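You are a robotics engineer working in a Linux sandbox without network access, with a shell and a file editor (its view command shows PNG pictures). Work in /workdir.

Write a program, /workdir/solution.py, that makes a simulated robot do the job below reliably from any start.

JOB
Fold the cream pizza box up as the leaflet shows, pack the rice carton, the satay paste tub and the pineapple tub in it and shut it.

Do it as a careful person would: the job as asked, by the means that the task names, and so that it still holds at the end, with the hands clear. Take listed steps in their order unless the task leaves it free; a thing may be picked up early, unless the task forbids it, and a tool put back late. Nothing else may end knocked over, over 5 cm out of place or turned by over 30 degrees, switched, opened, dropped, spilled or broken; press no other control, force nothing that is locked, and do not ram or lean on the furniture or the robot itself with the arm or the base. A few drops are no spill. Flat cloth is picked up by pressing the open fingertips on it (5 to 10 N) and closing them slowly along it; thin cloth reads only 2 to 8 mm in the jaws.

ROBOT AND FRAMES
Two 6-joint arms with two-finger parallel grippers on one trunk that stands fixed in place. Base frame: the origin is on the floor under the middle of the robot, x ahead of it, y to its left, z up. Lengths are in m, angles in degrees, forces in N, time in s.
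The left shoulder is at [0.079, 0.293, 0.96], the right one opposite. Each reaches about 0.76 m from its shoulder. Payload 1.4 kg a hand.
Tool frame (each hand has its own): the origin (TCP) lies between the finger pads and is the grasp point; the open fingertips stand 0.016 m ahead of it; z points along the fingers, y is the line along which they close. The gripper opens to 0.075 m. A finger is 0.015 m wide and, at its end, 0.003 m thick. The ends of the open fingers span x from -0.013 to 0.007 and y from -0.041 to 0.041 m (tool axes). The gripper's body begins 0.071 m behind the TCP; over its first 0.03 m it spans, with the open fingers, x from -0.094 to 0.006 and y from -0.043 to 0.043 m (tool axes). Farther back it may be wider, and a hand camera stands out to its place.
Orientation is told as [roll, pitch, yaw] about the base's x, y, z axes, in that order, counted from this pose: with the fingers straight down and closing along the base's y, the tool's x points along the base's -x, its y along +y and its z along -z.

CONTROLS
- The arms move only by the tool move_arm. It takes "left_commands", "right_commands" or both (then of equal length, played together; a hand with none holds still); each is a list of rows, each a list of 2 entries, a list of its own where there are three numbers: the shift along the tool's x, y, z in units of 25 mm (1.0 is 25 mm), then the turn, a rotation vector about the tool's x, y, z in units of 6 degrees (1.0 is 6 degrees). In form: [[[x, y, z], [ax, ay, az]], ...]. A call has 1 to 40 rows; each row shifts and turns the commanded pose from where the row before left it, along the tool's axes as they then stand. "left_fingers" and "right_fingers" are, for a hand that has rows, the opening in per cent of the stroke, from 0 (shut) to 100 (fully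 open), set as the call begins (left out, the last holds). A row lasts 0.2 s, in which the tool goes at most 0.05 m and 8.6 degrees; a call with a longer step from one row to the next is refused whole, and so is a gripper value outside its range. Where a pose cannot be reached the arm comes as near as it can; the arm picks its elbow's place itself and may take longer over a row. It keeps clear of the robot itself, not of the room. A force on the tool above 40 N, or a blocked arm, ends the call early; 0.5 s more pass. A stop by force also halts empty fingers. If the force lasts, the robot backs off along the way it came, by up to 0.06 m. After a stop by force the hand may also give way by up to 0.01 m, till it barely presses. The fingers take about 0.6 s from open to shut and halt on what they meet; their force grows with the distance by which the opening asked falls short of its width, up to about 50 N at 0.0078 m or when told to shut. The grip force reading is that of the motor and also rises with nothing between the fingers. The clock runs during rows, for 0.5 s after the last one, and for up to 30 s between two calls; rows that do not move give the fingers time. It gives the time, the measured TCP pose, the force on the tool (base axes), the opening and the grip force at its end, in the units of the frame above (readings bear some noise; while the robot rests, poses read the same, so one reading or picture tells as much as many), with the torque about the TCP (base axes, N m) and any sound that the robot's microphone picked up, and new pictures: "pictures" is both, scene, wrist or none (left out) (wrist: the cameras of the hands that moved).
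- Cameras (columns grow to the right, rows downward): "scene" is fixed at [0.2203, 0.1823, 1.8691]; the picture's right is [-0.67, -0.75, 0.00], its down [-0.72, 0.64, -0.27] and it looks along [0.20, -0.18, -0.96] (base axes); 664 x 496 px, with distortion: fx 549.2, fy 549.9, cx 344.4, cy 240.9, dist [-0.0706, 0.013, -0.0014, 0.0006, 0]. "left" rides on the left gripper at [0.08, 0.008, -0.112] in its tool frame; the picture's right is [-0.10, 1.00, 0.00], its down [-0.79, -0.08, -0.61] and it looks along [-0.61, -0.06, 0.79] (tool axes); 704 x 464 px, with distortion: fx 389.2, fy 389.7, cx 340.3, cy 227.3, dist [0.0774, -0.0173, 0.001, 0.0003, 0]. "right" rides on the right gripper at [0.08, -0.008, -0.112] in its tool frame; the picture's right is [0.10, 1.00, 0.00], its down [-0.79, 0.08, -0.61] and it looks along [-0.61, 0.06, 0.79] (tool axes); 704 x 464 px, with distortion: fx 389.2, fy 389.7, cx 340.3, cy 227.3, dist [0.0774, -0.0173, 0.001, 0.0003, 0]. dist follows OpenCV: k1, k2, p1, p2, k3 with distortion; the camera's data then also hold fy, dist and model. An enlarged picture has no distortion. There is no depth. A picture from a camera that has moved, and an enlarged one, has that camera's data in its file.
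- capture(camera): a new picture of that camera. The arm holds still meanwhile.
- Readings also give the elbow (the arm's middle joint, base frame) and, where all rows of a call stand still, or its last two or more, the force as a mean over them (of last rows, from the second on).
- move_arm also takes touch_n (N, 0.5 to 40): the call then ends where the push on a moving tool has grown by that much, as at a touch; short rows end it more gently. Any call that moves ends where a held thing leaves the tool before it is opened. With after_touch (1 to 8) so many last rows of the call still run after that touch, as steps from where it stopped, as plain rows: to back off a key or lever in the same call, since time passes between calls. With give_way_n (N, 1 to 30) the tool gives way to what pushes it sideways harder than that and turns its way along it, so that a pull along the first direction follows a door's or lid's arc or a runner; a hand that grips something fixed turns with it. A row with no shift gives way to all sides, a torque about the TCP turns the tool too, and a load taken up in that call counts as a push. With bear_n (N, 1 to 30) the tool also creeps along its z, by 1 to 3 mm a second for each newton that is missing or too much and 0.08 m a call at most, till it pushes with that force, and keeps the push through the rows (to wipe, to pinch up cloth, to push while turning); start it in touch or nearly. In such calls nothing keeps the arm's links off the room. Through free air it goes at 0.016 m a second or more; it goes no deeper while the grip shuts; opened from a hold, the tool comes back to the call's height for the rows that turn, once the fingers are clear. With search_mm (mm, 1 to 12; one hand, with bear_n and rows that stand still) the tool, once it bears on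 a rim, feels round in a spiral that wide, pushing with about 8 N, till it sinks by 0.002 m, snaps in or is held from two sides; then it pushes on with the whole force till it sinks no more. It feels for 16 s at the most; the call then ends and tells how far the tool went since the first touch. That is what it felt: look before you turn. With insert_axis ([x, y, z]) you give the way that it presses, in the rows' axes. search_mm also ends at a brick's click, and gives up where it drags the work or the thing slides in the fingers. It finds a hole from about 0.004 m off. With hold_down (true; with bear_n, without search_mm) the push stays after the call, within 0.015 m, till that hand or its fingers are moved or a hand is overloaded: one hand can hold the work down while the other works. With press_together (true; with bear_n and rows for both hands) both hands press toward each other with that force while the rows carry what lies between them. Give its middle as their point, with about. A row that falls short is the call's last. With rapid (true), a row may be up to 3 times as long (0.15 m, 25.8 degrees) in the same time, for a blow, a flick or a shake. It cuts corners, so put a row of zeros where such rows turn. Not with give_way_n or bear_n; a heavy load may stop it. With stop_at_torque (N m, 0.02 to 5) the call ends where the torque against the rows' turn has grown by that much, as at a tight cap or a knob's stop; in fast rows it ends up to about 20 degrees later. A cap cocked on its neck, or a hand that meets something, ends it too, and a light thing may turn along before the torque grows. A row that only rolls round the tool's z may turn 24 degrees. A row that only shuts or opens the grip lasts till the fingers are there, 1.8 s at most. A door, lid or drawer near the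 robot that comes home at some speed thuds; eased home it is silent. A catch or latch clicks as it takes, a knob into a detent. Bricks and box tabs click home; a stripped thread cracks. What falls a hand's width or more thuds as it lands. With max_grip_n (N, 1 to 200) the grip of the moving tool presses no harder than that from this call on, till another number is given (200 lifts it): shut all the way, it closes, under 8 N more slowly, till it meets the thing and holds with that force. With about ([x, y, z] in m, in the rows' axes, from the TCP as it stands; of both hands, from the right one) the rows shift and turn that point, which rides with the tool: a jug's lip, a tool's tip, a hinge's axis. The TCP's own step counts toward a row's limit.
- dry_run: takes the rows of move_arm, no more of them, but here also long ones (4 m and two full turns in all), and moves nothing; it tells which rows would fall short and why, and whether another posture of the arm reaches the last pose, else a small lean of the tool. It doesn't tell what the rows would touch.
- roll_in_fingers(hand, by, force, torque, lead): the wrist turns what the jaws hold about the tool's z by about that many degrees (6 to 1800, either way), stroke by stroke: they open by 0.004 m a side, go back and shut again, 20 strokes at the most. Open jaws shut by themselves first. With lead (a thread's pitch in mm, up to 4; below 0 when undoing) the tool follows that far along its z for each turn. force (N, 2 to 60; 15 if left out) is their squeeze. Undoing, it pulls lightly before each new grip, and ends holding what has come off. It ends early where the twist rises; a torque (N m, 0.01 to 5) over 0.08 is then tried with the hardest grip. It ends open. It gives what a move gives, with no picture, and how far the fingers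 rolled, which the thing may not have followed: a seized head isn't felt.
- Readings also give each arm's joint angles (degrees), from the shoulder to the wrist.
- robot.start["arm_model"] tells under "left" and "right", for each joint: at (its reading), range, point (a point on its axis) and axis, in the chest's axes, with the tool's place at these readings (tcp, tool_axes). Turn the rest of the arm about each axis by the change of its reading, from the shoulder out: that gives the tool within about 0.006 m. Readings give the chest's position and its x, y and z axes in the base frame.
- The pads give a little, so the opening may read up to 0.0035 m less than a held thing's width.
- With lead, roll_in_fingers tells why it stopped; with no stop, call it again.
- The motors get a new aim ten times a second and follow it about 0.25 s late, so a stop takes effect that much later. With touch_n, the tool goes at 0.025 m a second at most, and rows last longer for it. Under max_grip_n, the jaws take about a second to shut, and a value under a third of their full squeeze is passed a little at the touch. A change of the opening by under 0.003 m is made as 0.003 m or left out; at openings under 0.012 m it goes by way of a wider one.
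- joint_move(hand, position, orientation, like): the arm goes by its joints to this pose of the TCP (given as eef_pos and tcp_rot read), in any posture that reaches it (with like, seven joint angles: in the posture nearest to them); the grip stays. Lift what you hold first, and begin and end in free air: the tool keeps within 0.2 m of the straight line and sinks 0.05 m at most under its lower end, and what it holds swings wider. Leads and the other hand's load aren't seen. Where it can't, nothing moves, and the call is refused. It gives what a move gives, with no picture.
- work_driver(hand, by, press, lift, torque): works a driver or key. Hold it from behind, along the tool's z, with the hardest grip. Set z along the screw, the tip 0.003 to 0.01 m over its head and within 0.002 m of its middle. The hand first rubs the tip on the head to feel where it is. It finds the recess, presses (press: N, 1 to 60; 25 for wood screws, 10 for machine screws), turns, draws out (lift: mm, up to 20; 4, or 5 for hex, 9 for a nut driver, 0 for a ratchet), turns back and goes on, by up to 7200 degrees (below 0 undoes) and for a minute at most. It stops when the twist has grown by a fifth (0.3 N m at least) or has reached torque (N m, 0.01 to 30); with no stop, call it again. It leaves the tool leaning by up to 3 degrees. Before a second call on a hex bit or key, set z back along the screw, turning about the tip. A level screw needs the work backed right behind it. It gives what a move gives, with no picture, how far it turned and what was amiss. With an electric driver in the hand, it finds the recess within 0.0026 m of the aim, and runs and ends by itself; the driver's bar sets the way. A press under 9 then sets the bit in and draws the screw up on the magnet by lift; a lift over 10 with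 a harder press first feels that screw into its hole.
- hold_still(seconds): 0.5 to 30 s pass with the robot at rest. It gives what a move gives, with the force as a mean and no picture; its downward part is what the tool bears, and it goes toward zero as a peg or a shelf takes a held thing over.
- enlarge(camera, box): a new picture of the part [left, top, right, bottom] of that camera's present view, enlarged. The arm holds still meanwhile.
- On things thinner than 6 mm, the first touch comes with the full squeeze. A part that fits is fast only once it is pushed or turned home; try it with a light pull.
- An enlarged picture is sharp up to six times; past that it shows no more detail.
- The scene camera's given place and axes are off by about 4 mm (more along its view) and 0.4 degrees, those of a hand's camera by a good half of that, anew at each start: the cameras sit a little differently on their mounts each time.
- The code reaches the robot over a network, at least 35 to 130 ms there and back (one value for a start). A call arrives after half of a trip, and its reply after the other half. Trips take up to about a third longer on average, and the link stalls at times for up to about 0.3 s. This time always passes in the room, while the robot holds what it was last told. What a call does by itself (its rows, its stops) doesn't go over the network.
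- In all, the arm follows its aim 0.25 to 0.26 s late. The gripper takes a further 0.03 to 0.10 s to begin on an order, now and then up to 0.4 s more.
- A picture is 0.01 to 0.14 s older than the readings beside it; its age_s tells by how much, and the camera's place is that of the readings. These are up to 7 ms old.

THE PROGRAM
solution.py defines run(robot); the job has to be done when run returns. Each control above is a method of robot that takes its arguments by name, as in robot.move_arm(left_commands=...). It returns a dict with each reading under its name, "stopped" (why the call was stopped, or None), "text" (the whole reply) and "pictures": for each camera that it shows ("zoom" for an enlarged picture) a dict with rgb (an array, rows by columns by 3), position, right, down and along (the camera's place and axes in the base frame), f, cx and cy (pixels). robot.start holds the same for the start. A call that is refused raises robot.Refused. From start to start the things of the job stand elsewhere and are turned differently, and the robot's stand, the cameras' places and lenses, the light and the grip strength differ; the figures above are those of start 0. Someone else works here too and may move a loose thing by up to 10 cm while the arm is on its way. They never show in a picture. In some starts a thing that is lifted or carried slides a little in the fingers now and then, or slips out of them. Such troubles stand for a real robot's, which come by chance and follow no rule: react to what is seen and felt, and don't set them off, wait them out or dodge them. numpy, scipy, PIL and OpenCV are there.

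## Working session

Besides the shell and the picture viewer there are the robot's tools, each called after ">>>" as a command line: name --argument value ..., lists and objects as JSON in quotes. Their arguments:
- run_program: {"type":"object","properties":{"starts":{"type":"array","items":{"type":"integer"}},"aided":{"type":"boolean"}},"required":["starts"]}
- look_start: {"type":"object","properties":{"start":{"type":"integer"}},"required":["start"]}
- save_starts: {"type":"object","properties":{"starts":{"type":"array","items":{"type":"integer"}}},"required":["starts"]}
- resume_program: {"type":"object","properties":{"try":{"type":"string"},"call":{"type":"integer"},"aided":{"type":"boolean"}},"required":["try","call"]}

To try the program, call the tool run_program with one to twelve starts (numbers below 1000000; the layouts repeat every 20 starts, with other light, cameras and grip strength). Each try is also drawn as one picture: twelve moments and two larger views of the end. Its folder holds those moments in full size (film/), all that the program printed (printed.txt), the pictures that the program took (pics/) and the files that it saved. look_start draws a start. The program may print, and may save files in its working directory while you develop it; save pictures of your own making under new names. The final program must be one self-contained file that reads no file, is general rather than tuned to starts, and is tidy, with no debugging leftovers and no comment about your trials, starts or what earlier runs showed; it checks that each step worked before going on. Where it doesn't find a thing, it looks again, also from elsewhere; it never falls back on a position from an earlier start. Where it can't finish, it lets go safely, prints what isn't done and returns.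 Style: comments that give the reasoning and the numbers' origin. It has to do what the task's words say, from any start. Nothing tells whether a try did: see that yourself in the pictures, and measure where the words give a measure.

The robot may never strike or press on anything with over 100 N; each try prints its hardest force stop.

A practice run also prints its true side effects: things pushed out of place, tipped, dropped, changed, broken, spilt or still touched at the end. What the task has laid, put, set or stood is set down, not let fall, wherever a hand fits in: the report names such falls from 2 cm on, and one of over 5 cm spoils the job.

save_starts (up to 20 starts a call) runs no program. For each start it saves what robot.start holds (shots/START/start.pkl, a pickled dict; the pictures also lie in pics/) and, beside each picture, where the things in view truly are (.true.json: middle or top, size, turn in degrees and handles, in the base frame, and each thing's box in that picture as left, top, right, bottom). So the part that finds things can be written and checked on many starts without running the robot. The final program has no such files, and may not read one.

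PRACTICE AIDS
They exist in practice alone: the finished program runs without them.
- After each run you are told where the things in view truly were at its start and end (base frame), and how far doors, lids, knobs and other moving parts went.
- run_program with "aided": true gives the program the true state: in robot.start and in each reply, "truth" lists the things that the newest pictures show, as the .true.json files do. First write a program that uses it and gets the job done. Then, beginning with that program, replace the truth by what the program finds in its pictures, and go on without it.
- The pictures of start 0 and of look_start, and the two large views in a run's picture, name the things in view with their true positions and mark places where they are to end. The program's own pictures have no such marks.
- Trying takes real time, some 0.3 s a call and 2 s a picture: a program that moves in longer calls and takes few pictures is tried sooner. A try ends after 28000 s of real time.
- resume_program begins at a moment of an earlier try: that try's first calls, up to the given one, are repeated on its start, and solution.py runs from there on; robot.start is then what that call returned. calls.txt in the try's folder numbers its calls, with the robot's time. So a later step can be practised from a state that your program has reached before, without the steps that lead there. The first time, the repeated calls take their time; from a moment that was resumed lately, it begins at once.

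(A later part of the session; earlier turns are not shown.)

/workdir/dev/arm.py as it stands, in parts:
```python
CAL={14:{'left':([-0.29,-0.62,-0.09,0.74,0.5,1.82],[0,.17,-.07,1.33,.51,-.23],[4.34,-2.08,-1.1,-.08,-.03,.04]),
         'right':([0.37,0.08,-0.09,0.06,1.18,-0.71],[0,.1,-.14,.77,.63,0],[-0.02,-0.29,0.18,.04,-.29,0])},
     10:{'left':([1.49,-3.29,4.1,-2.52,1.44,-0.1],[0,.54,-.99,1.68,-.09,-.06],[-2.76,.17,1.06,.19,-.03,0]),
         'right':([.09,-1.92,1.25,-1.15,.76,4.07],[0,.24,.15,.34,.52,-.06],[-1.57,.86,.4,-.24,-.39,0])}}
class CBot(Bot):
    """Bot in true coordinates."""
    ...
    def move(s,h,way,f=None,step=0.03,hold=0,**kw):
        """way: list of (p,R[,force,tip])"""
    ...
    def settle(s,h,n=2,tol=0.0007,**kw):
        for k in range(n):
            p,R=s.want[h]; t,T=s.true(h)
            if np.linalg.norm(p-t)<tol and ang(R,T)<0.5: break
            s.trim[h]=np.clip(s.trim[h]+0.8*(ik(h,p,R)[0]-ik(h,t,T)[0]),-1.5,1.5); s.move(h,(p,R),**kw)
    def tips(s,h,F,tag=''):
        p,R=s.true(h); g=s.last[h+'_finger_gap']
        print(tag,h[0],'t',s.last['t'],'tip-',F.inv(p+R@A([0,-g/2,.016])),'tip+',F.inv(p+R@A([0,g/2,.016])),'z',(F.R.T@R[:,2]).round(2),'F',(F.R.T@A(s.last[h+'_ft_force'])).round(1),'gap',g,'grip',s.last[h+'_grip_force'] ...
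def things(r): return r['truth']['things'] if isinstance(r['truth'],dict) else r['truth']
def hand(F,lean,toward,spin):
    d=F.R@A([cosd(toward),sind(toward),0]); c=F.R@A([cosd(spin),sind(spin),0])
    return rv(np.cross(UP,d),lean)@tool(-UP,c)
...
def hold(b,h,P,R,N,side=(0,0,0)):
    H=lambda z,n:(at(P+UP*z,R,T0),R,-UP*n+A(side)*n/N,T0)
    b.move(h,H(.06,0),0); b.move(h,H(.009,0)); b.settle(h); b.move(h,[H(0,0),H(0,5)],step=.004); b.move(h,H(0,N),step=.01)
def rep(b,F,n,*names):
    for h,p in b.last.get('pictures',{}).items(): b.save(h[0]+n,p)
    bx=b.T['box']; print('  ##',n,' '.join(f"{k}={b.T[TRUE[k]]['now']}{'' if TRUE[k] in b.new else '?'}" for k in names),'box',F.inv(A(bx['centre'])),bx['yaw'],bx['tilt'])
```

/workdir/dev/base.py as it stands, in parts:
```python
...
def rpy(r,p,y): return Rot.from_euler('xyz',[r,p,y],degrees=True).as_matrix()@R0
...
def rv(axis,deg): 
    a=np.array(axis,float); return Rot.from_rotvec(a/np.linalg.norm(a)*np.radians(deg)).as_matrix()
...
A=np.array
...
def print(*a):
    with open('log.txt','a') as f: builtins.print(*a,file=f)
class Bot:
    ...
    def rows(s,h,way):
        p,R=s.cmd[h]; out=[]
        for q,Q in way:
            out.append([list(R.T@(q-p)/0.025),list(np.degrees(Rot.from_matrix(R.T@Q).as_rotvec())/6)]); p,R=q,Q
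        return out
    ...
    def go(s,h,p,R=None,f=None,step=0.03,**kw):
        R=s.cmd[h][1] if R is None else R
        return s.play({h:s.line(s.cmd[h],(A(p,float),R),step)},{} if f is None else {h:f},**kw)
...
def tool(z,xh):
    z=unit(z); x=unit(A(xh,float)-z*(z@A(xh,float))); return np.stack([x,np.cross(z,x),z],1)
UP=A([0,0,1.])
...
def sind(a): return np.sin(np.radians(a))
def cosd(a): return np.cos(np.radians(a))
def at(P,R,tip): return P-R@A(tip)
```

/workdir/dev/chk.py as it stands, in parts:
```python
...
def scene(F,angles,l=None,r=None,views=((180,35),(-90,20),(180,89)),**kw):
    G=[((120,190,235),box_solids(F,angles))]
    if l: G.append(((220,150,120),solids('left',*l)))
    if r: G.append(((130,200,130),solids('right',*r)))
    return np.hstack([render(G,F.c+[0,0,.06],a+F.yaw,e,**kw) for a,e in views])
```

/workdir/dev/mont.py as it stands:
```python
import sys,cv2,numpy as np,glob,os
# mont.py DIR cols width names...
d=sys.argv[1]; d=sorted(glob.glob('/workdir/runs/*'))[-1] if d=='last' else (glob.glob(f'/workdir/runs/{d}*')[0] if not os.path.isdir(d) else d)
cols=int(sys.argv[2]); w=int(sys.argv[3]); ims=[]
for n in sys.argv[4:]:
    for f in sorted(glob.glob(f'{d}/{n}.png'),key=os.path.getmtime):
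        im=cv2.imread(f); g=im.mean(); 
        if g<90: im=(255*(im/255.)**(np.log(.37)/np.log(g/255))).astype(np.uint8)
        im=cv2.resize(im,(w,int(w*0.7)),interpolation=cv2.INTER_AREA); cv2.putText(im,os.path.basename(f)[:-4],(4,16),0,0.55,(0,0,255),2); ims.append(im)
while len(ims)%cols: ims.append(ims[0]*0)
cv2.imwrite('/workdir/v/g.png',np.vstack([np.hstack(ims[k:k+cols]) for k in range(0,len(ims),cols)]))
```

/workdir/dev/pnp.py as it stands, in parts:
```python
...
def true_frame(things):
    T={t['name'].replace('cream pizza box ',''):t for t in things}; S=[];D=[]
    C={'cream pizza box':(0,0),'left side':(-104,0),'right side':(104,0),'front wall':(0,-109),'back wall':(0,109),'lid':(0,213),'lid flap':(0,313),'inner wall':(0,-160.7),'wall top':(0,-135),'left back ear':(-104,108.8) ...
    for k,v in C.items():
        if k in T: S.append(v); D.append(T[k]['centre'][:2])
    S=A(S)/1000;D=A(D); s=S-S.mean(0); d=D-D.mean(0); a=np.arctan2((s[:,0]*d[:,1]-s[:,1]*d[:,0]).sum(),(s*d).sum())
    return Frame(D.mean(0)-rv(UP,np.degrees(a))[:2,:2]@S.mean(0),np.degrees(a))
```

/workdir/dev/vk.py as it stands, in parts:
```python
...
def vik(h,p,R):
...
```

>>> run_program --starts '[14]' --aided true

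```text
start 14: the program ran to its end; ended at 39 s after 29 calls; force stops 0; side effects: kit box is still touched; picture: runs/028_start14/film.png
truly, at the start (base frame, m): cream pizza box middle [0.385, 0.036, 0.742], turned -4.0 degrees; rice carton middle [0.541, -0.269, 0.764], turned -99.0 degrees; cream pizza box inside top [0.385, 0.038, 0.743], turned -4.0 degrees; satay paste tub middle [0.37, -0.243, 0.765], turned -99.0 degrees; pineapple tub middle [0.454, -0.256, 0.765], turned -99.0 degrees; cream pizza box left side middle [0.281, 0.043, 0.742], turned to -0.0 degrees (shut 90.0, open 0.0); cream pizza box left back ear middle [0.288, 0.151, 0.742], turned to -0.0 degrees (shut 90.0, open 0.0); rice kit board middle [0.454, -0.256, 0.744], turned -99.0 degrees; cream pizza box back wall middle [0.392, 0.145, 0.742], turned to -0.0 degrees (shut 90.0, open 0.0); cream pizza box inner wall middle [0.374, -0.124, 0.742], turned to 0.0 degrees (shut 90.0, open 0.0); cream pizza box wall top middle [0.376, -0.099, 0.742], turned to 0.0 degrees (shut 90.0, open 0.0); cream pizza box left front ear middle [0.274, -0.069, 0.742], turned to -0.0 degrees (shut 90.0, open 0.0); cream pizza box front wall middle [0.377, -0.073, 0.742], turned to -0.0 degrees (shut 90.0, open 0.0); cream pizza box right side middle [0.489, 0.029, 0.742], turned to -0.0 degrees (shut 90.0, open 0.0); cream pizza box left lid wing middle [0.305, 0.258, 0.741], turned to 0.0 degrees (shut 90.0, open 0.0); cream pizza box right back ear middle [0.496, 0.137, 0.742], turned to -0.0 degrees (shut 90.0, open 0.0)
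truly, at the end (base frame, m): cream pizza box middle [0.387, 0.035, 0.741], turned -3.0 degrees; rice carton middle [0.541, -0.269, 0.764], turned -99.0 degrees; cream pizza box inside top [0.387, 0.036, 0.743], turned -3.0 degrees; satay paste tub middle [0.37, -0.243, 0.765], turned -99.0 degrees; pineapple tub middle [0.454, -0.256, 0.765], turned -99.0 degrees; cream pizza box left side middle [0.283, 0.039, 0.741], turned to 0.0 degrees (shut 90.0, open 0.0); cream pizza box right side middle [0.491, 0.03, 0.742], turned to 0.1 degrees (shut 90.0, open 0.0); cream pizza box left front ear middle [0.277, -0.072, 0.742], turned to -0.0 degrees (shut 90.0, open 0.0); cream pizza box back wall middle [0.392, 0.144, 0.741], turned to 0.1 degrees (shut 90.0, open 0.0); cream pizza box right back ear middle [0.496, 0.138, 0.742], turned to 0.1 degrees (shut 90.0, open 0.0); cream pizza box front wall middle [0.381, -0.075, 0.742], turned to 0.2 degrees (shut 90.0, open 0.0); cream pizza box wall top middle [0.38, -0.1, 0.742], turned to 0.0 degrees (shut 90.0, open 0.0); cream pizza box left back ear middle [0.288, 0.148, 0.741], turned to 0.0 degrees (shut 90.0, open 0.0); cream pizza box right front ear middle [0.485, -0.082, 0.742], turned to -0.0 degrees (shut 90.0, open 0.0); cream pizza box inner wall middle [0.379, -0.126, 0.742], turned to -0.0 degrees (shut 90.0, open 0.0); cream pizza box lid middle [0.397, 0.248, 0.742], turned to -0.1 degrees (shut 90.0, open 0.0)
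truly, parts that move: cream pizza box left side turns from 90 (shut) to 0 (open) degrees: -0 at the start, -0 to 7.4 on the way, 0 at the end; cream pizza box left back ear turns from 90 (shut) to 0 (open) degrees: -0 at the start, -0 to -0 on the way, 0 at the end; cream pizza box back wall turns from 90 (shut) to 0 (open) degrees: -0 at the start, -0 to 0.1 on the way, 0.1 at the end; cream pizza box inner wall turns from 90 (shut) to 0 (open) degrees: 0 at the start, 0 to 0 on the way, -0 at the end; cream pizza box wall top turns from 90 (shut) to 0 (open) degrees: 0 at the start, 0 to 0 on the way, 0 at the end; cream pizza box left front ear turns from 90 (shut) to 0 (open) degrees: -0 at the start, -0 to -0 on the way, -0 at the end; cream pizza box front wall turns from 90 (shut) to 0 (open) degrees: -0 at the start, -0 to 0.2 on the way, 0.2 at the end; cream pizza box right side turns from 90 (shut) to 0 (open) degrees: -0 at the start, -0 to 0.1 on the way, 0.1 at the end
```

```bash
cd /workdir; dev/lg; python3 dev/mont.py last 4 400 'r*'
```

```text
holder [ 40.  80. 160.] clear 26 off 83
 l t 9.7 tip- [38.2 24.6 -0.8] tip+ [38.2 24.6 -0.8] z [-0.12 -0.63 -0.77] F [ 0.2  0.9 21.3] gap 0.0 grip 41.7
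-- 3 4
down r t 18.7 tip- [-57.7 -39.9   4.9] tip+ [-132.5  -40.     1. ] z [ 0.05 -0.   -1.  ] F [-0.5 -1.5  3.2] gap 0.0749 grip 0.1
push r t 20.9 tip- [-49.5 -40.1   6.6] tip+ [-124.3  -40.1    1.4] z [ 0.07 -0.01 -1.  ] F [-3.1  2.5  1.4] gap 0.075 grip 0.7
  ## 0 side-=0.0 box [0.1 0.2 1. ] -4.0 0
lift r t 21.8 tip- [-49.5 -40.3   7.1] tip+ [-124.3  -40.3    1.9] z [ 0.07 -0.01 -1.  ] F [-3.1  0.3 -2.5] gap 0.075 grip 0.1
  ## 0_5 side-=0.1 box [0.1 0.2 1. ] -4.0 0
lift r t 22.6 tip- [-49.4 -40.2   9.1] tip+ [-124.2  -40.2    3.9] z [ 0.07 -0.01 -1.  ] F [-3.5 -0.4 -1.9] gap 0.075 grip 0.7
  ## 0_10 side-=2.8 box [0.1 0.2 1. ] -4.0 0
lift r t 23.7 tip- [-37.3 -39.7  17.2] tip+ [-111.9  -39.     9.6] z [ 0.1  -0.01 -0.99] F [-2.1 -0.9 -0.5] gap 0.075 grip 0.0
  ## 0_15 side-=0.9 box [0.1 0.2 1. ] -4.0 0
lift r t 24.6 tip- [-31.9 -37.1  25. ] tip+ [-106.5  -36.6   16.6] z [ 0.11  0.01 -0.99] F [-2.1 -2.3  0.2] gap 0.075 grip 0.0
  ## 0_20 side-=0.9 box [0.1 0.2 1. ] -4.0 0
lift r t 25.5 tip- [-27.5 -35.9  29.7] tip+ [-102.   -35.5   21.2] z [ 0.11  0.01 -0.99] F [-0.9 -0.4 -0.3] gap 0.075 grip 0.1
  ## 0_28 side-=0.9 box [0.1 0.2 1. ] -4.0 0
  ## 0z side-=0.9 box [0.1 0.2 1. ] -4.0 0
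-- 3 6.5
down r t 30.2 tip- [-57.2 -39.4   4.9] tip+ [-132.1  -39.8    1. ] z [ 0.05 -0.   -1.  ] F [0.8 1.  4.1] gap 0.075 grip 0.1
push r t 33.2 tip- [-48.2 -40.6   5.6] tip+ [-123.   -40.8    0.8] z [ 0.06 -0.   -1.  ] F [-7.   0.4  3.8] gap 0.075 grip 0.3
  ## 1 side-=0.9 box [0.1 0.2 1. ] -4.0 0
lift r t 34.1 tip- [-48.3 -40.7   6.4] tip+ [-123.1  -40.9    1.6] z [ 0.06 -0.   -1.  ] F [-5.5 -1.2 -0.5] gap 0.075 grip 0.5
  ## 1_5 side-=1.2 box [0.1 0.2 1. ] -4.0 0
lift r t 34.9 tip- [-48.2 -40.6   7.1] tip+ [-123.1  -40.8    2.3] z [ 0.06 -0.   -1.  ] F [-5.2 -1.3 -1.3] gap 0.075 grip 0.1
  ## 1_10 side-=1.9 box [0.1 0.2 1. ] -4.0 0
lift r t 35.8 tip- [-48.1 -40.8   8.3] tip+ [-122.9  -41.     4. ] z [ 0.06 -0.   -1.  ] F [-6.1 -2.4 -1.2] gap 0.075 grip 0.1
  ## 1_15 side-=4.1 box [0.1 0.2 1. ] -4.0 0
lift r t 36.6 tip- [-47.1 -41.6  10.3] tip+ [-122.1  -41.4    6.9] z [ 0.05 -0.   -1.  ] F [-5.8  0.5 -2.5] gap 0.075 grip 0.1
  ## 1_20 side-=7.4 box [0.1 0.2 1. ] -4.0 0
lift r t 37.5 tip- [-30.  -43.6  18.9] tip+ [-104.8  -43.3   12.9] z [ 0.08 -0.01 -1.  ] F [-0.9  0.7 -0.5] gap 0.075 grip 0.0
  ## 1_28 side-=0.0 box [ 2.2 -0.7  1. ] -3.0 0
  ## 1z side-=0.0 box [ 2.2 -0.7  1. ] -3.0 0
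 l t 38.6 tip- [39.1 23.5 -0.4] tip+ [39.1 23.5 -0.4] z [-0.11 -0.63 -0.77] F [ 0.6  0.2 20.1] gap 0.0 grip 41.2
```

```bash
cd /workdir; cat > dev/e13.py <<'EOF'
def run(robot):
    b=CBot(robot,CAL[14]); F=true_frame(things(robot.start)); h='right'
    def Rt(t): return tool(F.ex*sind(t)-UP*cosd(t),-F.ey)
    tip=[0,.0375,.015]; Y=-40
    def W(t,x,z,fx=0,fz=0): R=Rt(t); return at(F.P(-x,Y,z),R,tip),R,-F.ex*fx+UP*fz,tip
    P=F.P(40,22,3); hold(b,'left',P,hand(F,40,80,160),20); b.tips('left',F)
    b.move(h,[(W(3,132,60)[0]-F.ey*.07,Rt(3)),W(3,132,30)],100)
    for n,(t,f,dig,up) in enumerate([(3,6,2,3),(3,6,12,3),(15,6,2,4),(30,6,2,4)]):
        print('--',t,f,dig)
        b.move(h,W(t,131,12)); b.settle(h,3)
        b.move(h,[W(t,131,1),W(t,131,1,0,-2)],step=.003)
        b.move(h,W(t,126.3,.5,-3.5,-2),step=.004); b.tips(h,F,'push')
        if dig>2:
            b.move(h,W(t,126.3,.5,-1,-dig),step=.01); b.tips(h,F,'dig')
            b.move(h,W(t,126.3,.5,-f-3,-dig),step=.01); b.tips(h,F,'dig')
        b.move(h,W(t,126.3,.5,-f,-2),step=.01,pictures='wrist'); b.tips(h,F,'push'); rep(b,F,f'{n}','side-')
        b.move(h,[W(t,81.5+45*cosd(a),1+45*sind(a),-f*cosd(a)-up*sind(a),-f*sind(a)+up*cosd(a)) for a in (10,20,30)],step=.05,pictures='wrist'); b.tips(h,F,'lift'); rep(b,F,f'{n}a','side-')
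        b.move(h,W(t,140,40),pictures='wrist'); rep(b,F,f'{n}z','side-')
    # ear
    def Re(t): return tool(F.ey*sind(t)-UP*cosd(t),-F.ex)
    tip2=[0,-.0375,.015]
    def E(t,y,z,fy=0,fz=0): R=Re(t); return at(F.P(-101,-y,z),R,tip2),R,F.ey*fy+UP*fz,tip2
    b.move(h,[(E(4,200,60)[0],Rt(4)),E(4,200,60),E(4,148,30)]); f=3.5
    for n,top in enumerate((20,40,60)):
        t=4
        b.move(h,E(t,148,12)); b.settle(h,3)
        b.move(h,[E(t,148,1),E(t,148,1,0,-2)],step=.003); b.tips(h,F,'down')
        b.move(h,E(t,142,.5,f,-2),step=.004,pictures='wrist'); b.tips(h,F,'push'); rep(b,F,f'e{n}','side-','fear-')
        b.move(h,[E(t,83.5+58.5*cosd(a),1+58.5*sind(a),f*cosd(a)+1.5*sind(a),-f*sind(a)+1.5*cosd(a)) for a in np.arange(10,top+1,10)],step=.05,pictures='wrist'); b.tips(h,F,'lift'); rep(b,F,f'e{n}a','side-','fear-')
        b.move(h,E(t,160,60),pictures='wrist'); rep(b,F,f'e{n}z','side-','fear-')
EOF
dev/mk e13
```

```text
(no output)
```

>>> run_program --starts '[14]' --aided true

```text
start 14: the program ran to its end; ended at 91 s after 67 calls; force stops 0; side effects: kit box is still touched; picture: runs/029_start14/film.png
truly, at the start (base frame, m): cream pizza box middle [0.385, 0.036, 0.742], turned -4.0 degrees; rice carton middle [0.541, -0.269, 0.764], turned -99.0 degrees; cream pizza box inside top [0.385, 0.038, 0.743], turned -4.0 degrees; satay paste tub middle [0.37, -0.243, 0.765], turned -99.0 degrees; pineapple tub middle [0.454, -0.256, 0.765], turned -99.0 degrees; cream pizza box left side middle [0.281, 0.043, 0.742], turned to -0.0 degrees (shut 90.0, open 0.0); cream pizza box left back ear middle [0.288, 0.151, 0.742], turned to -0.0 degrees (shut 90.0, open 0.0); rice kit board middle [0.454, -0.256, 0.744],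 turned -99.0 degrees; cream pizza box back wall middle [0.392, 0.145, 0.742], turned to -0.0 degrees (shut 90.0, open 0.0); cream pizza box inner wall middle [0.374, -0.124, 0.742], turned to 0.0 degrees (shut 90.0, open 0.0); cream pizza box wall top middle [0.376, -0.099, 0.742], turned to 0.0 degrees (shut 90.0, open 0.0); cream pizza box left front ear middle [0.274, -0.069, 0.742], turned to -0.0 degrees (shut 90.0, open 0.0); cream pizza box front wall middle [0.377, -0.073, 0.742], turned to -0.0 degrees (shut 90.0, open 0.0); cream pizza box right side middle [0.489, 0.029, 0.742], turned to -0.0 degrees (shut 90.0, open 0.0); cream pizza box left lid wing middle [0.305, 0.258, 0.741], turned to 0.0 degrees (shut 90.0, open 0.0); cream pizza box right back ear middle [0.496, 0.137, 0.742], turned to -0.0 degrees (shut 90.0, open 0.0)
truly, at the end (base frame, m): cream pizza box middle [0.387, 0.035, 0.741], turned -3.0 degrees; rice carton middle [0.541, -0.269, 0.764], turned -99.0 degrees; cream pizza box inside top [0.387, 0.036, 0.743], turned -3.0 degrees; satay paste tub middle [0.37, -0.243, 0.765], turned -99.0 degrees; pineapple tub middle [0.454, -0.256, 0.765], turned -99.0 degrees; cream pizza box left front ear middle [0.278, -0.066, 0.759], turned to 37.1 degrees (shut 90.0, open 0.0); cream pizza box right side middle [0.491, 0.03, 0.742], turned to 0.1 degrees (shut 90.0, open 0.0); cream pizza box back wall middle [0.392, 0.144, 0.741], turned to 0.1 degrees (shut 90.0, open 0.0); cream pizza box right back ear middle [0.496, 0.138, 0.742], turned to 0.1 degrees (shut 90.0, open 0.0); cream pizza box front wall middle [0.381, -0.075, 0.742], turned to 0.0 degrees (shut 90.0, open 0.0); cream pizza box wall top middle [0.38, -0.1, 0.742], turned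 to -0.0 degrees (shut 90.0, open 0.0); cream pizza box inner wall middle [0.379, -0.126, 0.742], turned to -0.0 degrees (shut 90.0, open 0.0); cream pizza box left side middle [0.283, 0.04, 0.742], turned to 1.0 degrees (shut 90.0, open 0.0); cream pizza box right front ear middle [0.485, -0.082, 0.742], turned to -0.0 degrees (shut 90.0, open 0.0); cream pizza box left back ear middle [0.288, 0.148, 0.742], turned to 0.1 degrees (shut 90.0, open 0.0); cream pizza box lid middle [0.397, 0.248, 0.742], turned to -0.1 degrees (shut 90.0, open 0.0)
truly, parts that move: cream pizza box left side turns from 90 (shut) to 0 (open) degrees: -0 at the start, -0 to 1 on the way, 1 at the end; cream pizza box left back ear turns from 90 (shut) to 0 (open) degrees: -0 at the start, -0 to 0.1 on the way, 0.1 at the end; cream pizza box back wall turns from 90 (shut) to 0 (open) degrees: -0 at the start, -0 to 0.1 on the way, 0.1 at the end; cream pizza box inner wall turns from 90 (shut) to 0 (open) degrees: 0 at the start, 0 to 0 on the way, -0 at the end; cream pizza box wall top turns from 90 (shut) to 0 (open) degrees: 0 at the start, 0 to 0 on the way, -0 at the end; cream pizza box left front ear turns from 90 (shut) to 0 (open) degrees: -0 at the start, -0 to 78.7 on the way, 37.1 at the end; cream pizza box front wall turns from 90 (shut) to 0 (open) degrees: -0 at the start, -0 to 0.1 on the way, 0 at the end; cream pizza box right side turns from 90 (shut) to 0 (open) degrees: -0 at the start, -0 to 0.1 on the way, 0.1 at the end
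```

```bash
cd /workdir; dev/lg; python3 dev/mont.py last 6 300 'r*'
```

```text
 l t 9.2 tip- [38.5 22.9 -0.4] tip+ [38.5 22.9 -0.4] z [-0.12 -0.62 -0.78] F [-0.4  0.9 19.5] gap 0.0 grip 41.5
-- 3 6 2
push r t 20.2 tip- [-49.6 -39.    6.3] tip+ [-124.4  -39.     1.1] z [ 0.07 -0.   -1.  ] F [-3.  -1.7  2.7] gap 0.075 grip 0.0
push r t 21.3 tip- [-48.5 -39.1   6.6] tip+ [-123.3  -38.9    1.2] z [ 0.07 -0.   -1.  ] F [-5.9 -0.4  1.8] gap 0.075 grip 0.0
  ## 0 side-=0.0 box [0.1 0.2 1. ] -4.0 0
lift r t 22.6 tip- [-16.4 -39.3  30.7] tip+ [-90.5 -37.9  19.5] z [ 0.15  0.01 -0.99] F [ 0.8  0.3 -1.8] gap 0.075 grip 0.1
  ## 0a side-=0.2 box [ 1.2 -0.8  1. ] -3.0 0
  ## 0z side-=0.2 box [ 1.2 -0.8  1. ] -3.0 0
-- 3 6 12
push r t 29.3 tip- [-51.6 -40.2   5.7] tip+ [-126.5  -40.1    1.2] z [ 0.06 -0.   -1.  ] F [-2.4  0.5  2.8] gap 0.075 grip 0.0
dig r t 30.5 tip- [-53.  -40.3   3.5] tip+ [-127.9  -40.2   -0.2] z [ 0.05 -0.   -1.  ] F [-1.3 -0.7 13.4] gap 0.075 grip 0.0
dig r t 32.2 tip- [-50.  -40.6   4.4] tip+ [-124.8  -40.3   -0.1] z [ 0.06  0.   -1.  ] F [-7.9  0.8 13.7] gap 0.075 grip 0.2
push r t 33.4 tip- [-47.7 -40.4   6.3] tip+ [-122.5  -40.1    0.9] z [ 0.07  0.   -1.  ] F [-4.4 -0.9  0.9] gap 0.075 grip 0.1
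  ## 1 side-=0.2 box [ 1.2 -0.8  1. ] -3.0 0
lift r t 34.7 tip- [-30.9 -43.3  19.1] tip+ [-105.5  -42.6   11.3] z [ 0.1  -0.01 -0.99] F [-0.6  0.4 -0.9] gap 0.075 grip 0.1
  ## 1a side-=0.2 box [ 2.2 -0.7  1. ] -3.0 0
  ## 1z side-=0.2 box [ 2.2 -0.7  1. ] -3.0 0
-- 15 6 2
push r t 43.0 tip- [-50.5 -37.8  23.5] tip+ [-122.4  -37.5    2.2] z [ 0.28  0.01 -0.96] F [-2.9 -0.4  1. ] gap 0.075 grip 0.1
push r t 44.0 tip- [-49.7 -37.8  23.7] tip+ [-121.6  -37.6    2.3] z [ 0.29  0.01 -0.96] F [-6.2 -0.8  1. ] gap 0.075 grip 0.4
  ## 2 side-=0.1 box [ 2.2 -0.7  1. ] -3.0 0
lift r t 45.2 tip- [-16.3 -35.8  61.9] tip+ [-85.7 -33.6  33.4] z [ 0.38  0.02 -0.92] F [-0.4  0.2 -0.3] gap 0.075 grip 0.1
  ## 2a side-=0.2 box [ 2.3 -1.7  1. ] -3.0 0
  ## 2z side-=0.2 box [ 2.3 -1.7  1. ] -3.0 0
-- 30 6 2
push r t 53.1 tip- [-58.5 -39.5  41.7] tip+ [-122.8  -39.2    3. ] z [ 0.52  0.   -0.86] F [-3.7 -0.6  4.8] gap 0.075 grip 0.1
push r t 54.1 tip- [-57.8 -39.7  42.4] tip+ [-122.   -39.3    3.6] z [ 0.52 -0.   -0.86] F [-5.8  0.2  0.8] gap 0.075 grip 0.1
  ## 3 side-=0.2 box [ 2.3 -1.7  1. ] -3.0 0
lift r t 55.4 tip- [-30.2 -41.1  75.9] tip+ [-90.9 -38.6  31.9] z [ 0.59 -0.01 -0.81] F [-0.6 -1.5  0.3] gap 0.075 grip 0.0
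  ## 3a side-=0.9 box [ 2.3 -1.7  1. ] -3.0 0
  ## 3z side-=0.9 box [ 2.3 -1.7  1. ] -3.0 0
down r t 66.2 tip- [-101.9 -147.5   -0.3] tip+ [-102.1  -72.6    5. ] z [-0.    0.07 -1.  ] F [0.8 0.9 5. ] gap 0.075 grip 0.1
push r t 68.5 tip- [-101.9 -142.7    0.3] tip+ [-102.2  -67.9    5.5] z [-0.01  0.07 -1.  ] F [ 0.6 -2.6  2.2] gap 0.075 grip 0.3
  ## e0 side-=0.9 fear-=-0.0 box [ 2.3 -1.7  1. ] -3.0 0
lift r t 69.6 tip- [-102.  -140.9   14.9] tip+ [-102.5  -66.1   19.7] z [-0.    0.06 -1.  ] F [-0.6 -4.1 -1.1] gap 0.075 grip 0.6
  ## e0a side-=0.7 fear-=13.9 box [ 2.2 -0.7  1. ] -3.0 0
  ## e0z side-=0.7 fear-=0.4 box [ 2.2 -0.7  1. ] -3.0 0
down r t 75.9 tip- [-101.  -147.3   -0.2] tip+ [-100.9  -72.5    4.9] z [ 0.    0.07 -1.  ] F [-0.1 -0.7  2.4] gap 0.075 grip 0.1
push r t 78.1 tip- [-101.4 -142.3    0.2] tip+ [-101.6  -67.5    5.4] z [-0.01  0.07 -1.  ] F [ 0.4 -3.7  3.1] gap 0.075 grip 0.7
  ## e1 side-=0.7 fear-=0.3 box [ 2.2 -0.7  1. ] -3.0 0
lift r t 79.6 tip- [-101.1 -129.4   35.5] tip+ [-101.3  -54.6   40.9] z [-0.01  0.07 -1.  ] F [-0.8 -3.7  0.6] gap 0.075 grip 0.0
  ## e1a side-=0.0 fear-=39.8 box [ 2.2 -0.7  1. ] -3.0 0
  ## e1z side-=0.1 fear-=14.7 box [ 2.2 -0.7  1. ] -3.0 0
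down r t 85.8 tip- [ -99.9 -146.8   -0.1] tip+ [-99.9 -72.1   5.3] z [ 0.    0.07 -1.  ] F [0.1 0.  2. ] gap 0.0749 grip 0.0
push r t 88.1 tip- [-100.1 -139.8    0.3] tip+ [-100.1  -65.     6.3] z [-0.    0.08 -1.  ] F [-1.3 -4.9  0.6] gap 0.075 grip 0.2
  ## e2 side-=0.1 fear-=14.7 box [ 2.2 -0.7  1. ] -3.0 0
lift r t 89.9 tip- [-93.8 -97.2  47.8] tip+ [-93.5 -22.8  57.4] z [ 0.02  0.13 -0.99] F [-2.1 -2.4 -0.7] gap 0.075 grip 0.1
  ## e2a side-=1.0 fear-=78.7 box [ 2.2 -0.7  1. ] -3.0 0
  ## e2z side-=1.0 fear-=37.1 box [ 2.2 -0.7  1. ] -3.0 0
```

```bash
cd /workdir
cat > dev/e14.py <<'EOF'
def run(robot):
    b=CBot(robot,CAL[14]); F=true_frame(things(robot.start)); h='right'
    P=F.P(10,15,3); hold(b,'left',P,hand(F,40,80,160),20); b.tips('left',F)
    def Re(t): return tool(F.ey*sind(t)-UP*cosd(t),-F.ex)
    tip2=[0,-.0375,.015]
    def E(t,y,z,fy=0,fz=0,x=-103): R=Re(t); return at(F.P(x,-y,z),R,tip2),R,F.ey*fy+UP*fz,tip2
    b.move(h,[E(4,200,60),E(4,148,30)],100); f=3.5; t=4
    b.move(h,E(t,148,12)); b.settle(h,3)
    b.move(h,[E(t,148,1),E(t,148,1,0,-2)],step=.003)
    b.move(h,E(t,142,.5,f,-2),step=.004)
    b.move(h,[E(t,83.5+58.5*cosd(a),1+58.5*sind(a),f*cosd(a)+1.5*sind(a),-f*sind(a)+1.5*cosd(a)) for a in (10,20,30,40,45)],step=.05,pictures='wrist'); rep(b,F,'ea','side-','fear-')
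    b.move(h,[E(20,170,50),E(55,155,20,x=-113)],pictures='wrist'); rep(b,F,'ez','side-','fear-')
    b.move(h,E(55,150,5,x=-113)); b.settle(h,3); b.tips(h,F)
    b.move(h,E(55,120,3.5,x=-113),step=.01); b.tips(h,F)
    b.move(h,E(55,105,2.5,0,-1,x=-113),step=.01,pictures='wrist'); b.tips(h,F); rep(b,F,'in','side-','fear-')
    for y,fy in ((90,2),(83,4),(76,4)):
        b.move(h,E(55,y,2.5,fy,0,x=-113),step=.006,pictures='wrist'); b.tips(h,F); rep(b,F,f'in{y}','side-','fear-')
    for a in (10,20,30,45,60):
        b.move(h,E(55,72,1+33*sind(a),3,3,x=-81.5-33*cosd(a)),step=.006,pictures='wrist'); b.tips(h,F); rep(b,F,f'up{a}','side-','fear-')
    b.move(h,[E(55,72,10,x=-140),E(55,140,30,x=-140)],pictures='wrist'); rep(b,F,'rel','side-','fear-')
EOF
dev/mk e14
```

```text
(no output)
```

>>> run_program --starts '[14]' --aided true

```text
start 14: the program ran to its end; ended at 37 s after 28 calls; force stops 0; side effects: kit box is still touched; picture: runs/030_start14/film.png
truly, at the start (base frame, m): cream pizza box middle [0.385, 0.036, 0.742], turned -4.0 degrees; rice carton middle [0.541, -0.269, 0.764], turned -99.0 degrees; cream pizza box inside top [0.385, 0.038, 0.743], turned -4.0 degrees; satay paste tub middle [0.37, -0.243, 0.765], turned -99.0 degrees; pineapple tub middle [0.454, -0.256, 0.765], turned -99.0 degrees; cream pizza box left side middle [0.281, 0.043, 0.742], turned to -0.0 degrees (shut 90.0, open 0.0); cream pizza box left back ear middle [0.288, 0.151, 0.742], turned to -0.0 degrees (shut 90.0, open 0.0); rice kit board middle [0.454, -0.256, 0.744], turned -99.0 degrees; cream pizza box back wall middle [0.392, 0.145, 0.742], turned to -0.0 degrees (shut 90.0, open 0.0); cream pizza box inner wall middle [0.374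, -0.124, 0.742], turned to 0.0 degrees (shut 90.0, open 0.0); cream pizza box wall top middle [0.376, -0.099, 0.742], turned to 0.0 degrees (shut 90.0, open 0.0); cream pizza box left front ear middle [0.274, -0.069, 0.742], turned to -0.0 degrees (shut 90.0, open 0.0); cream pizza box front wall middle [0.377, -0.073, 0.742], turned to -0.0 degrees (shut 90.0, open 0.0); cream pizza box right side middle [0.489, 0.029, 0.742], turned to -0.0 degrees (shut 90.0, open 0.0); cream pizza box left lid wing middle [0.305, 0.258, 0.741], turned to 0.0 degrees (shut 90.0, open 0.0); cream pizza box right back ear middle [0.496, 0.137, 0.742], turned to -0.0 degrees (shut 90.0, open 0.0)
truly, at the end (base frame, m): cream pizza box middle [0.385, 0.036, 0.741], turned -4.0 degrees; rice carton middle [0.541, -0.269, 0.764], turned -99.0 degrees; cream pizza box inside top [0.385, 0.038, 0.743], turned -4.0 degrees; satay paste tub middle [0.37, -0.243, 0.765], turned -99.0 degrees; pineapple tub middle [0.454, -0.256, 0.765], turned -99.0 degrees; cream pizza box back wall middle [0.392, 0.145, 0.741], turned to 0.1 degrees (shut 90.0, open 0.0); cream pizza box right side middle [0.489, 0.029, 0.741], turned to 0.1 degrees (shut 90.0, open 0.0); cream pizza box left front ear middle [0.274, -0.068, 0.748], turned to 12.9 degrees (shut 90.0, open 0.0); cream pizza box left side middle [0.281, 0.043, 0.741], turned to 0.0 degrees (shut 90.0, open 0.0); cream pizza box right back ear middle [0.496, 0.137, 0.742], turned to 0.1 degrees (shut 90.0, open 0.0); cream pizza box front wall middle [0.377, -0.073, 0.742], turned to 0.0 degrees (shut 90.0, open 0.0); cream pizza box left back ear middle [0.288, 0.151, 0.741], turned to 0.1 degrees (shut 90.0, open 0.0); cream pizza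 box wall top middle [0.376, -0.099, 0.742], turned to -0.0 degrees (shut 90.0, open 0.0); cream pizza box right front ear middle [0.481, -0.083, 0.742], turned to -0.0 degrees (shut 90.0, open 0.0); cream pizza box inner wall middle [0.374, -0.124, 0.742], turned to -0.0 degrees (shut 90.0, open 0.0); cream pizza box lid middle [0.399, 0.249, 0.741], turned to -0.1 degrees (shut 90.0, open 0.0)
truly, parts that move: cream pizza box left side turns from 90 (shut) to 0 (open) degrees: -0 at the start, -0 to -0 on the way, 0 at the end; cream pizza box left back ear turns from 90 (shut) to 0 (open) degrees: -0 at the start, -0 to 0.1 on the way, 0.1 at the end; cream pizza box back wall turns from 90 (shut) to 0 (open) degrees: -0 at the start, -0 to 0.1 on the way, 0.1 at the end; cream pizza box inner wall turns from 90 (shut) to 0 (open) degrees: 0 at the start, 0 to 0 on the way, -0 at the end; cream pizza box wall top turns from 90 (shut) to 0 (open) degrees: 0 at the start, 0 to 0 on the way, -0 at the end; cream pizza box left front ear turns from 90 (shut) to 0 (open) degrees: -0 at the start, -0 to 36.7 on the way, 12.9 at the end; cream pizza box front wall turns from 90 (shut) to 0 (open) degrees: -0 at the start, -0 to -0 on the way, 0 at the end; cream pizza box right side turns from 90 (shut) to 0 (open) degrees: -0 at the start, -0 to 0.1 on the way, 0.1 at the end
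```

```bash
cd /workdir; dev/lg; python3 dev/mont.py last 4 400 'r*'
```

```text
 l t 9.0 tip- [ 9.8 17.4  0.1] tip+ [ 9.8 17.4  0.1] z [-0.11 -0.62 -0.78] F [ 0.   0.8 20. ] gap 0.0 grip 41.5
  ## ea side-=0.0 fear-=36.7 box [0.1 0.2 1. ] -4.0 0
   >> right hand out of reach, approached as far as the arm can: row 9 (row 9: the arm would meet the robot's body; short by 0.002 m and 3.0 degrees)
  ## ez side-=0.0 fear-=12.9 box [0.1 0.2 1. ] -4.0 0
   >> right hand out of reach, approached as far as the arm can: row 1 (row 1: the arm would meet the robot's body; short by 0.015 m and 0.0 degrees)
   >> right hand out of reach, approached as far as the arm can: row 1 (row 1: the arm would meet the robot's body; short by 0.007 m and 2.0 degrees)
 r t 24.6 tip- [-113.9 -157.9   20.6] tip+ [-113.3 -111.1   79.1] z [-0.    0.78 -0.62] F [-0.2  0.8 -0.2] gap 0.075 grip 0.1
   >> right hand out of reach, approached as far as the arm can: row 1 (row 1: the arm would meet the robot's body; short by 0.01 m and 0.0 degrees)
 r t 25.4 tip- [-113.9 -157.9   20.6] tip+ [-113.3 -111.1   79.1] z [-0.    0.78 -0.62] F [0.7 0.3 0.3] gap 0.075 grip 0.1
   >> right hand out of reach, approached as far as the arm can: row 1 (row 1: the arm would meet the robot's body; short by 0.006 m and 0.0 degrees)
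 r t 26.3 tip- [-113.9 -157.9   20.6] tip+ [-113.3 -111.1   79.1] z [-0.    0.78 -0.62] F [-0.4  0.8  0.1] gap 0.075 grip 0.0
  ## in side-=0.0 fear-=12.9 box [0.1 0.2 1. ] -4.0 0
 r t 27.7 tip- [-112.2 -137.8   25.4] tip+ [-112.8  -92.9   85.5] z [-0.   0.8 -0.6] F [ 0.5 -1.  -0.8] gap 0.075 grip 0.0
  ## in90 side-=0.0 fear-=12.9 box [0.1 0.2 1. ] -4.0 0
 r t 29.0 tip- [-108.2 -124.6   29.9] tip+ [-110.2  -81.3   91.1] z [-0.01  0.82 -0.58] F [ 0.7 -0.2  1.4] gap 0.075 grip 0.0
  ## in83 side-=0.0 fear-=12.9 box [0.1 0.2 1. ] -4.0 0
 r t 30.1 tip- [-109.7 -116.6   29.5] tip+ [-112.1  -73.5   90.8] z [-0.01  0.82 -0.57] F [-0.6 -1.   1.2] gap 0.075 grip 0.0
  ## in76 side-=0.0 fear-=12.9 box [0.1 0.2 1. ] -4.0 0
 r t 31.3 tip- [-108.8 -109.2   37.7] tip+ [-111.6  -67.3   99.9] z [-0.01  0.83 -0.56] F [-0.3 -0.2 -0.5] gap 0.075 grip 0.2
  ## up10 side-=0.0 fear-=12.9 box [0.1 0.2 1. ] -4.0 0
 r t 32.2 tip- [-106.7 -108.1   44.5] tip+ [-109.5  -66.2  106.7] z [-0.01  0.83 -0.56] F [ 0.5  0.2 -0.7] gap 0.075 grip 0.0
  ## up20 side-=0.0 fear-=12.9 box [0.1 0.2 1. ] -4.0 0
 r t 33.0 tip- [-104.9 -107.1   49. ] tip+ [-107.6  -65.3  111.2] z [-0.01  0.83 -0.56] F [ 0.1 -0.6 -0.8] gap 0.075 grip 0.0
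  ## up30 side-=0.0 fear-=12.9 box [0.1 0.2 1. ] -4.0 0
 r t 34.1 tip- [ -99.7 -106.6   56.4] tip+ [-102.3  -65.1  118.8] z [-0.01  0.83 -0.55] F [0.1 0.4 1.1] gap 0.075 grip 0.1
  ## up45 side-=0.0 fear-=12.9 box [0.1 0.2 1. ] -4.0 0
 r t 35.2 tip- [ -94.  -106.6   60.9] tip+ [-96.5 -65.1 123.3] z [-0.01  0.83 -0.55] F [ 0.7  1.3 -1.8] gap 0.075 grip 0.1
  ## up60 side-=0.0 fear-=12.9 box [0.1 0.2 1. ] -4.0 0
  ## rel side-=0.0 fear-=12.9 box [0.1 0.2 1. ] -4.0 0
```

```bash
cd /workdir; cat dev/e11.py; python3 - <<'EOF'
import pickle
o=pickle.load(open('runs/025_start14/dry.pkl','rb'))
import collections,re
c=collections.Counter(re.sub(r'[\d.]+','#',x[-1])[:230] for x in o)
for k,v in c.most_common(8): print(v,k)
EOF
```

```text
def run(robot):
    b=Bot(robot); rng=np.random.default_rng(0); out=[]
    def rnd(sg): return rv([rng.normal(),rng.normal(),0],rng.uniform(0,40))@rv([1,0,0],-sg*rng.uniform(0,35))@rpy(0,0,-sg*rng.uniform(-50,140))
    def good(h,p,R):
        q,m,reach,L=ik(h,p,R); return m>4 and reach>.01 and L[3][0]>.2 and (p+R@A([.1,0,-.11]))[0]>.18
    b.go('right',[.3,-.42,.95],rpy(0,0,0))
    for k in range(60):
        while 1:
            p=A([rng.uniform(.28,.42),rng.uniform(-.03,.1),rng.uniform(.82,.86)]); R=rnd(1)
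            if good('left',p,R) and min((p+R@A(v))[2] for v in ([-.1,.05,-.035],[-.1,-.05,-.035],[.11,0,-.1],[0,.05,.016],[0,-.05,.016]))>.77: break
        g=(rng.choice([0,100]),rng.choice([0,100]))
        b.go('left',p,R,int(g[0])); b.play({'right':[b.cmd['right']]*3},{'right':int(g[1])})
        n=0
        while n<22:
            Q=rnd(-1); c=p+A([rng.uniform(-.09,.09),0,rng.uniform(-.05,.05)])
            P=[(c+A([0,-y,0]),Q) for y in np.linspace(.27,-.042,40)]
            if not all(good('right',*w) for w in P[::6]+P[-1:]): continue
            r=robot.dry_run(right_commands=b.rows('right',P)); n+=1
            out.append((g,b.cmd['left'],b.pose('left'),P,r['text']))
    pickle.dump(out,open('dry.pkl','wb'))
204 every row is in reach
59 right hand would fall short: row #, #, #, #, #, #, #, #, #, #, #, #, #, #, #, #, #, #, #, #, #, #, #, #, #, #, #, #, #, #, #, #, #, #, #, #, #, #, #, # (row #: the arm would meet the other arm; short by # m and # degrees; no clear
34 right hand would fall short: row #, #, #, #, #, #, #, #, #, #, #, #, #, #, #, #, #, #, #, #, #, #, #, #, #, #, #, #, #, #, # (row #: the arm would meet the other arm; short by # m and # degrees; no clear posture reaches the last p
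31 right hand would fall short: row #, #, #, #, #, #, #, #, #, #, #, #, #, #, #, #, #, #, #, #, #, #, #, #, #, #, #, #, # (row #: the arm would meet the other arm; short by # m and # degrees; no clear posture reaches the last pose fr
29 right hand would fall short: row #, #, #, #, #, #, #, #, #, #, #, #, #, #, #, #, #, #, #, #, #, #, #, #, #, #, #, #, #, #, #, #, #, # (row #: the arm would meet the other arm; short by # m and # degrees; no clear posture reaches t
26 right hand would fall short: row #, #, #, #, #, #, #, #, #, #, #, #, #, #, #, #, #, #, #, #, #, #, #, #, #, #, # (row #: the arm would meet the other arm; short by # m and # degrees; no clear posture reaches the last pose from her
25 right hand would fall short: row #, #, #, #, #, #, #, #, #, #, #, #, #, #, #, #, #, #, #, #, #, #, #, #, #, #, #, #, #, # (row #: the arm would meet the other arm; short by # m and # degrees; no clear posture reaches the last pose
24 right hand would fall short: row #, #, #, #, #, #, #, #, #, #, #, #, #, #, #, #, #, #, #, #, #, #, #, #, #, #, #, #, #, #, #, #, #, #, #, # (row #: the arm would meet the other arm; short by # m and # degrees; no clear posture rea
```

```bash
cd /workdir; cat > dev/e15.py <<'EOF'
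def run(robot):
    b=Bot(robot); rng=np.random.default_rng(0); out=[]
    b.go('left',[.3,.6,1.05],rpy(0,0,0)); b.go('right',[.36,-.2,.95],rpy(0,0,0))
    while len(out)<700:
        Q=rv([rng.normal(),rng.normal(),0],rng.uniform(0,40))@rv([1,0,0],rng.uniform(-10,50))@rpy(0,0,-rng.uniform(-50,140)*-1)
        c=A([0,rng.uniform(-.4,.2),rng.uniform(.75,.92)])
        P=[(c+A([x,0,0]),Q) for x in np.linspace(.38,.107,40)]
        m=vik('right',A([w[0] for w in P]),A([w[1] for w in P]))[1]
        n=np.argmax(np.r_[m,-1]<2)
        if n<15: continue
        r=robot.dry_run(right_commands=b.rows('right',P[:n])); out.append((P[:n],r['text']))
    pickle.dump(out,open('dry.pkl','wb'))
EOF
dev/mk e15
```

```text
(no output)
```

>>> run_program --starts '[14]' --aided true

```text
start 14: the program ran to its end; ended at 92 s after 702 calls; force stops 0; side effects: none; picture: runs/031_start14/film.png
truly, at the start (base frame, m): cream pizza box middle [0.385, 0.036, 0.742], turned -4.0 degrees; rice carton middle [0.541, -0.269, 0.764], turned -99.0 degrees; cream pizza box inside top [0.385, 0.038, 0.743], turned -4.0 degrees; satay paste tub middle [0.37, -0.243, 0.765], turned -99.0 degrees; pineapple tub middle [0.454, -0.256, 0.765], turned -99.0 degrees; cream pizza box left side middle [0.281, 0.043, 0.742], turned to -0.0 degrees (shut 90.0, open 0.0); cream pizza box left back ear middle [0.288, 0.151, 0.742], turned to -0.0 degrees (shut 90.0, open 0.0); rice kit board middle [0.454, -0.256, 0.744], turned -99.0 degrees; cream pizza box back wall middle [0.392, 0.145, 0.742], turned to -0.0 degrees (shut 90.0, open 0.0); cream pizza box inner wall middle [0.374, -0.124, 0.742], turned to 0.0 degrees (shut 90.0, open 0.0); cream pizza box wall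 top middle [0.376, -0.099, 0.742], turned to 0.0 degrees (shut 90.0, open 0.0); cream pizza box left front ear middle [0.274, -0.069, 0.742], turned to -0.0 degrees (shut 90.0, open 0.0); cream pizza box front wall middle [0.377, -0.073, 0.742], turned to -0.0 degrees (shut 90.0, open 0.0); cream pizza box right side middle [0.489, 0.029, 0.742], turned to -0.0 degrees (shut 90.0, open 0.0); cream pizza box left lid wing middle [0.305, 0.258, 0.741], turned to 0.0 degrees (shut 90.0, open 0.0); cream pizza box right back ear middle [0.496, 0.137, 0.742], turned to -0.0 degrees (shut 90.0, open 0.0)
truly, at the end (base frame, m): cream pizza box middle [0.385, 0.036, 0.742], turned -4.0 degrees; rice carton middle [0.541, -0.269, 0.764], turned -99.0 degrees; cream pizza box inside top [0.385, 0.038, 0.743], turned -4.0 degrees; satay paste tub middle [0.37, -0.243, 0.765], turned -99.0 degrees; pineapple tub middle [0.454, -0.256, 0.765], turned -99.0 degrees; cream pizza box inner wall middle [0.374, -0.124, 0.742], turned to 0.0 degrees (shut 90.0, open 0.0); cream pizza box wall top middle [0.376, -0.099, 0.742], turned to 0.0 degrees (shut 90.0, open 0.0); rice kit board middle [0.454, -0.256, 0.744], turned -99.0 degrees; cream pizza box front wall middle [0.377, -0.073, 0.742], turned to -0.0 degrees (shut 90.0, open 0.0); cream pizza box left front ear middle [0.274, -0.069, 0.742], turned to -0.0 degrees (shut 90.0, open 0.0); cream pizza box right front ear middle [0.481, -0.083, 0.742], turned to -0.0 degrees (shut 90.0, open 0.0); cream pizza box lid flap middle [0.406, 0.348, 0.741], turned to -0.0 degrees (shut 90.0, open 0.0); cream pizza box left side middle [0.281, 0.043, 0.742], turned to -0.0 degrees (shut 90.0, open 0.0); cream pizza box right side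 middle [0.489, 0.029, 0.742], turned to -0.0 degrees (shut 90.0, open 0.0); cream pizza box left lid wing middle [0.305, 0.258, 0.741], turned to 0.0 degrees (shut 90.0, open 0.0); cream pizza box lid middle [0.399, 0.249, 0.741], turned to 0.0 degrees (shut 90.0, open 0.0)
truly, parts that move: cream pizza box left side turns from 90 (shut) to 0 (open) degrees: -0 at the start, -0 to -0 on the way, -0 at the end; cream pizza box left back ear turns from 90 (shut) to 0 (open) degrees: -0 at the start, -0 to -0 on the way, -0 at the end; cream pizza box back wall turns from 90 (shut) to 0 (open) degrees: -0 at the start, -0 to -0 on the way, -0 at the end; cream pizza box inner wall turns from 90 (shut) to 0 (open) degrees: 0 at the start, 0 to 0 on the way, 0 at the end; cream pizza box wall top turns from 90 (shut) to 0 (open) degrees: 0 at the start, 0 to 0 on the way, 0 at the end; cream pizza box left front ear turns from 90 (shut) to 0 (open) degrees: -0 at the start, -0 to -0 on the way, -0 at the end; cream pizza box front wall turns from 90 (shut) to 0 (open) degrees: -0 at the start, -0 to -0 on the way, -0 at the end; cream pizza box right side turns from 90 (shut) to 0 (open) degrees: -0 at the start, -0 to -0 on the way, -0 at the end
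```

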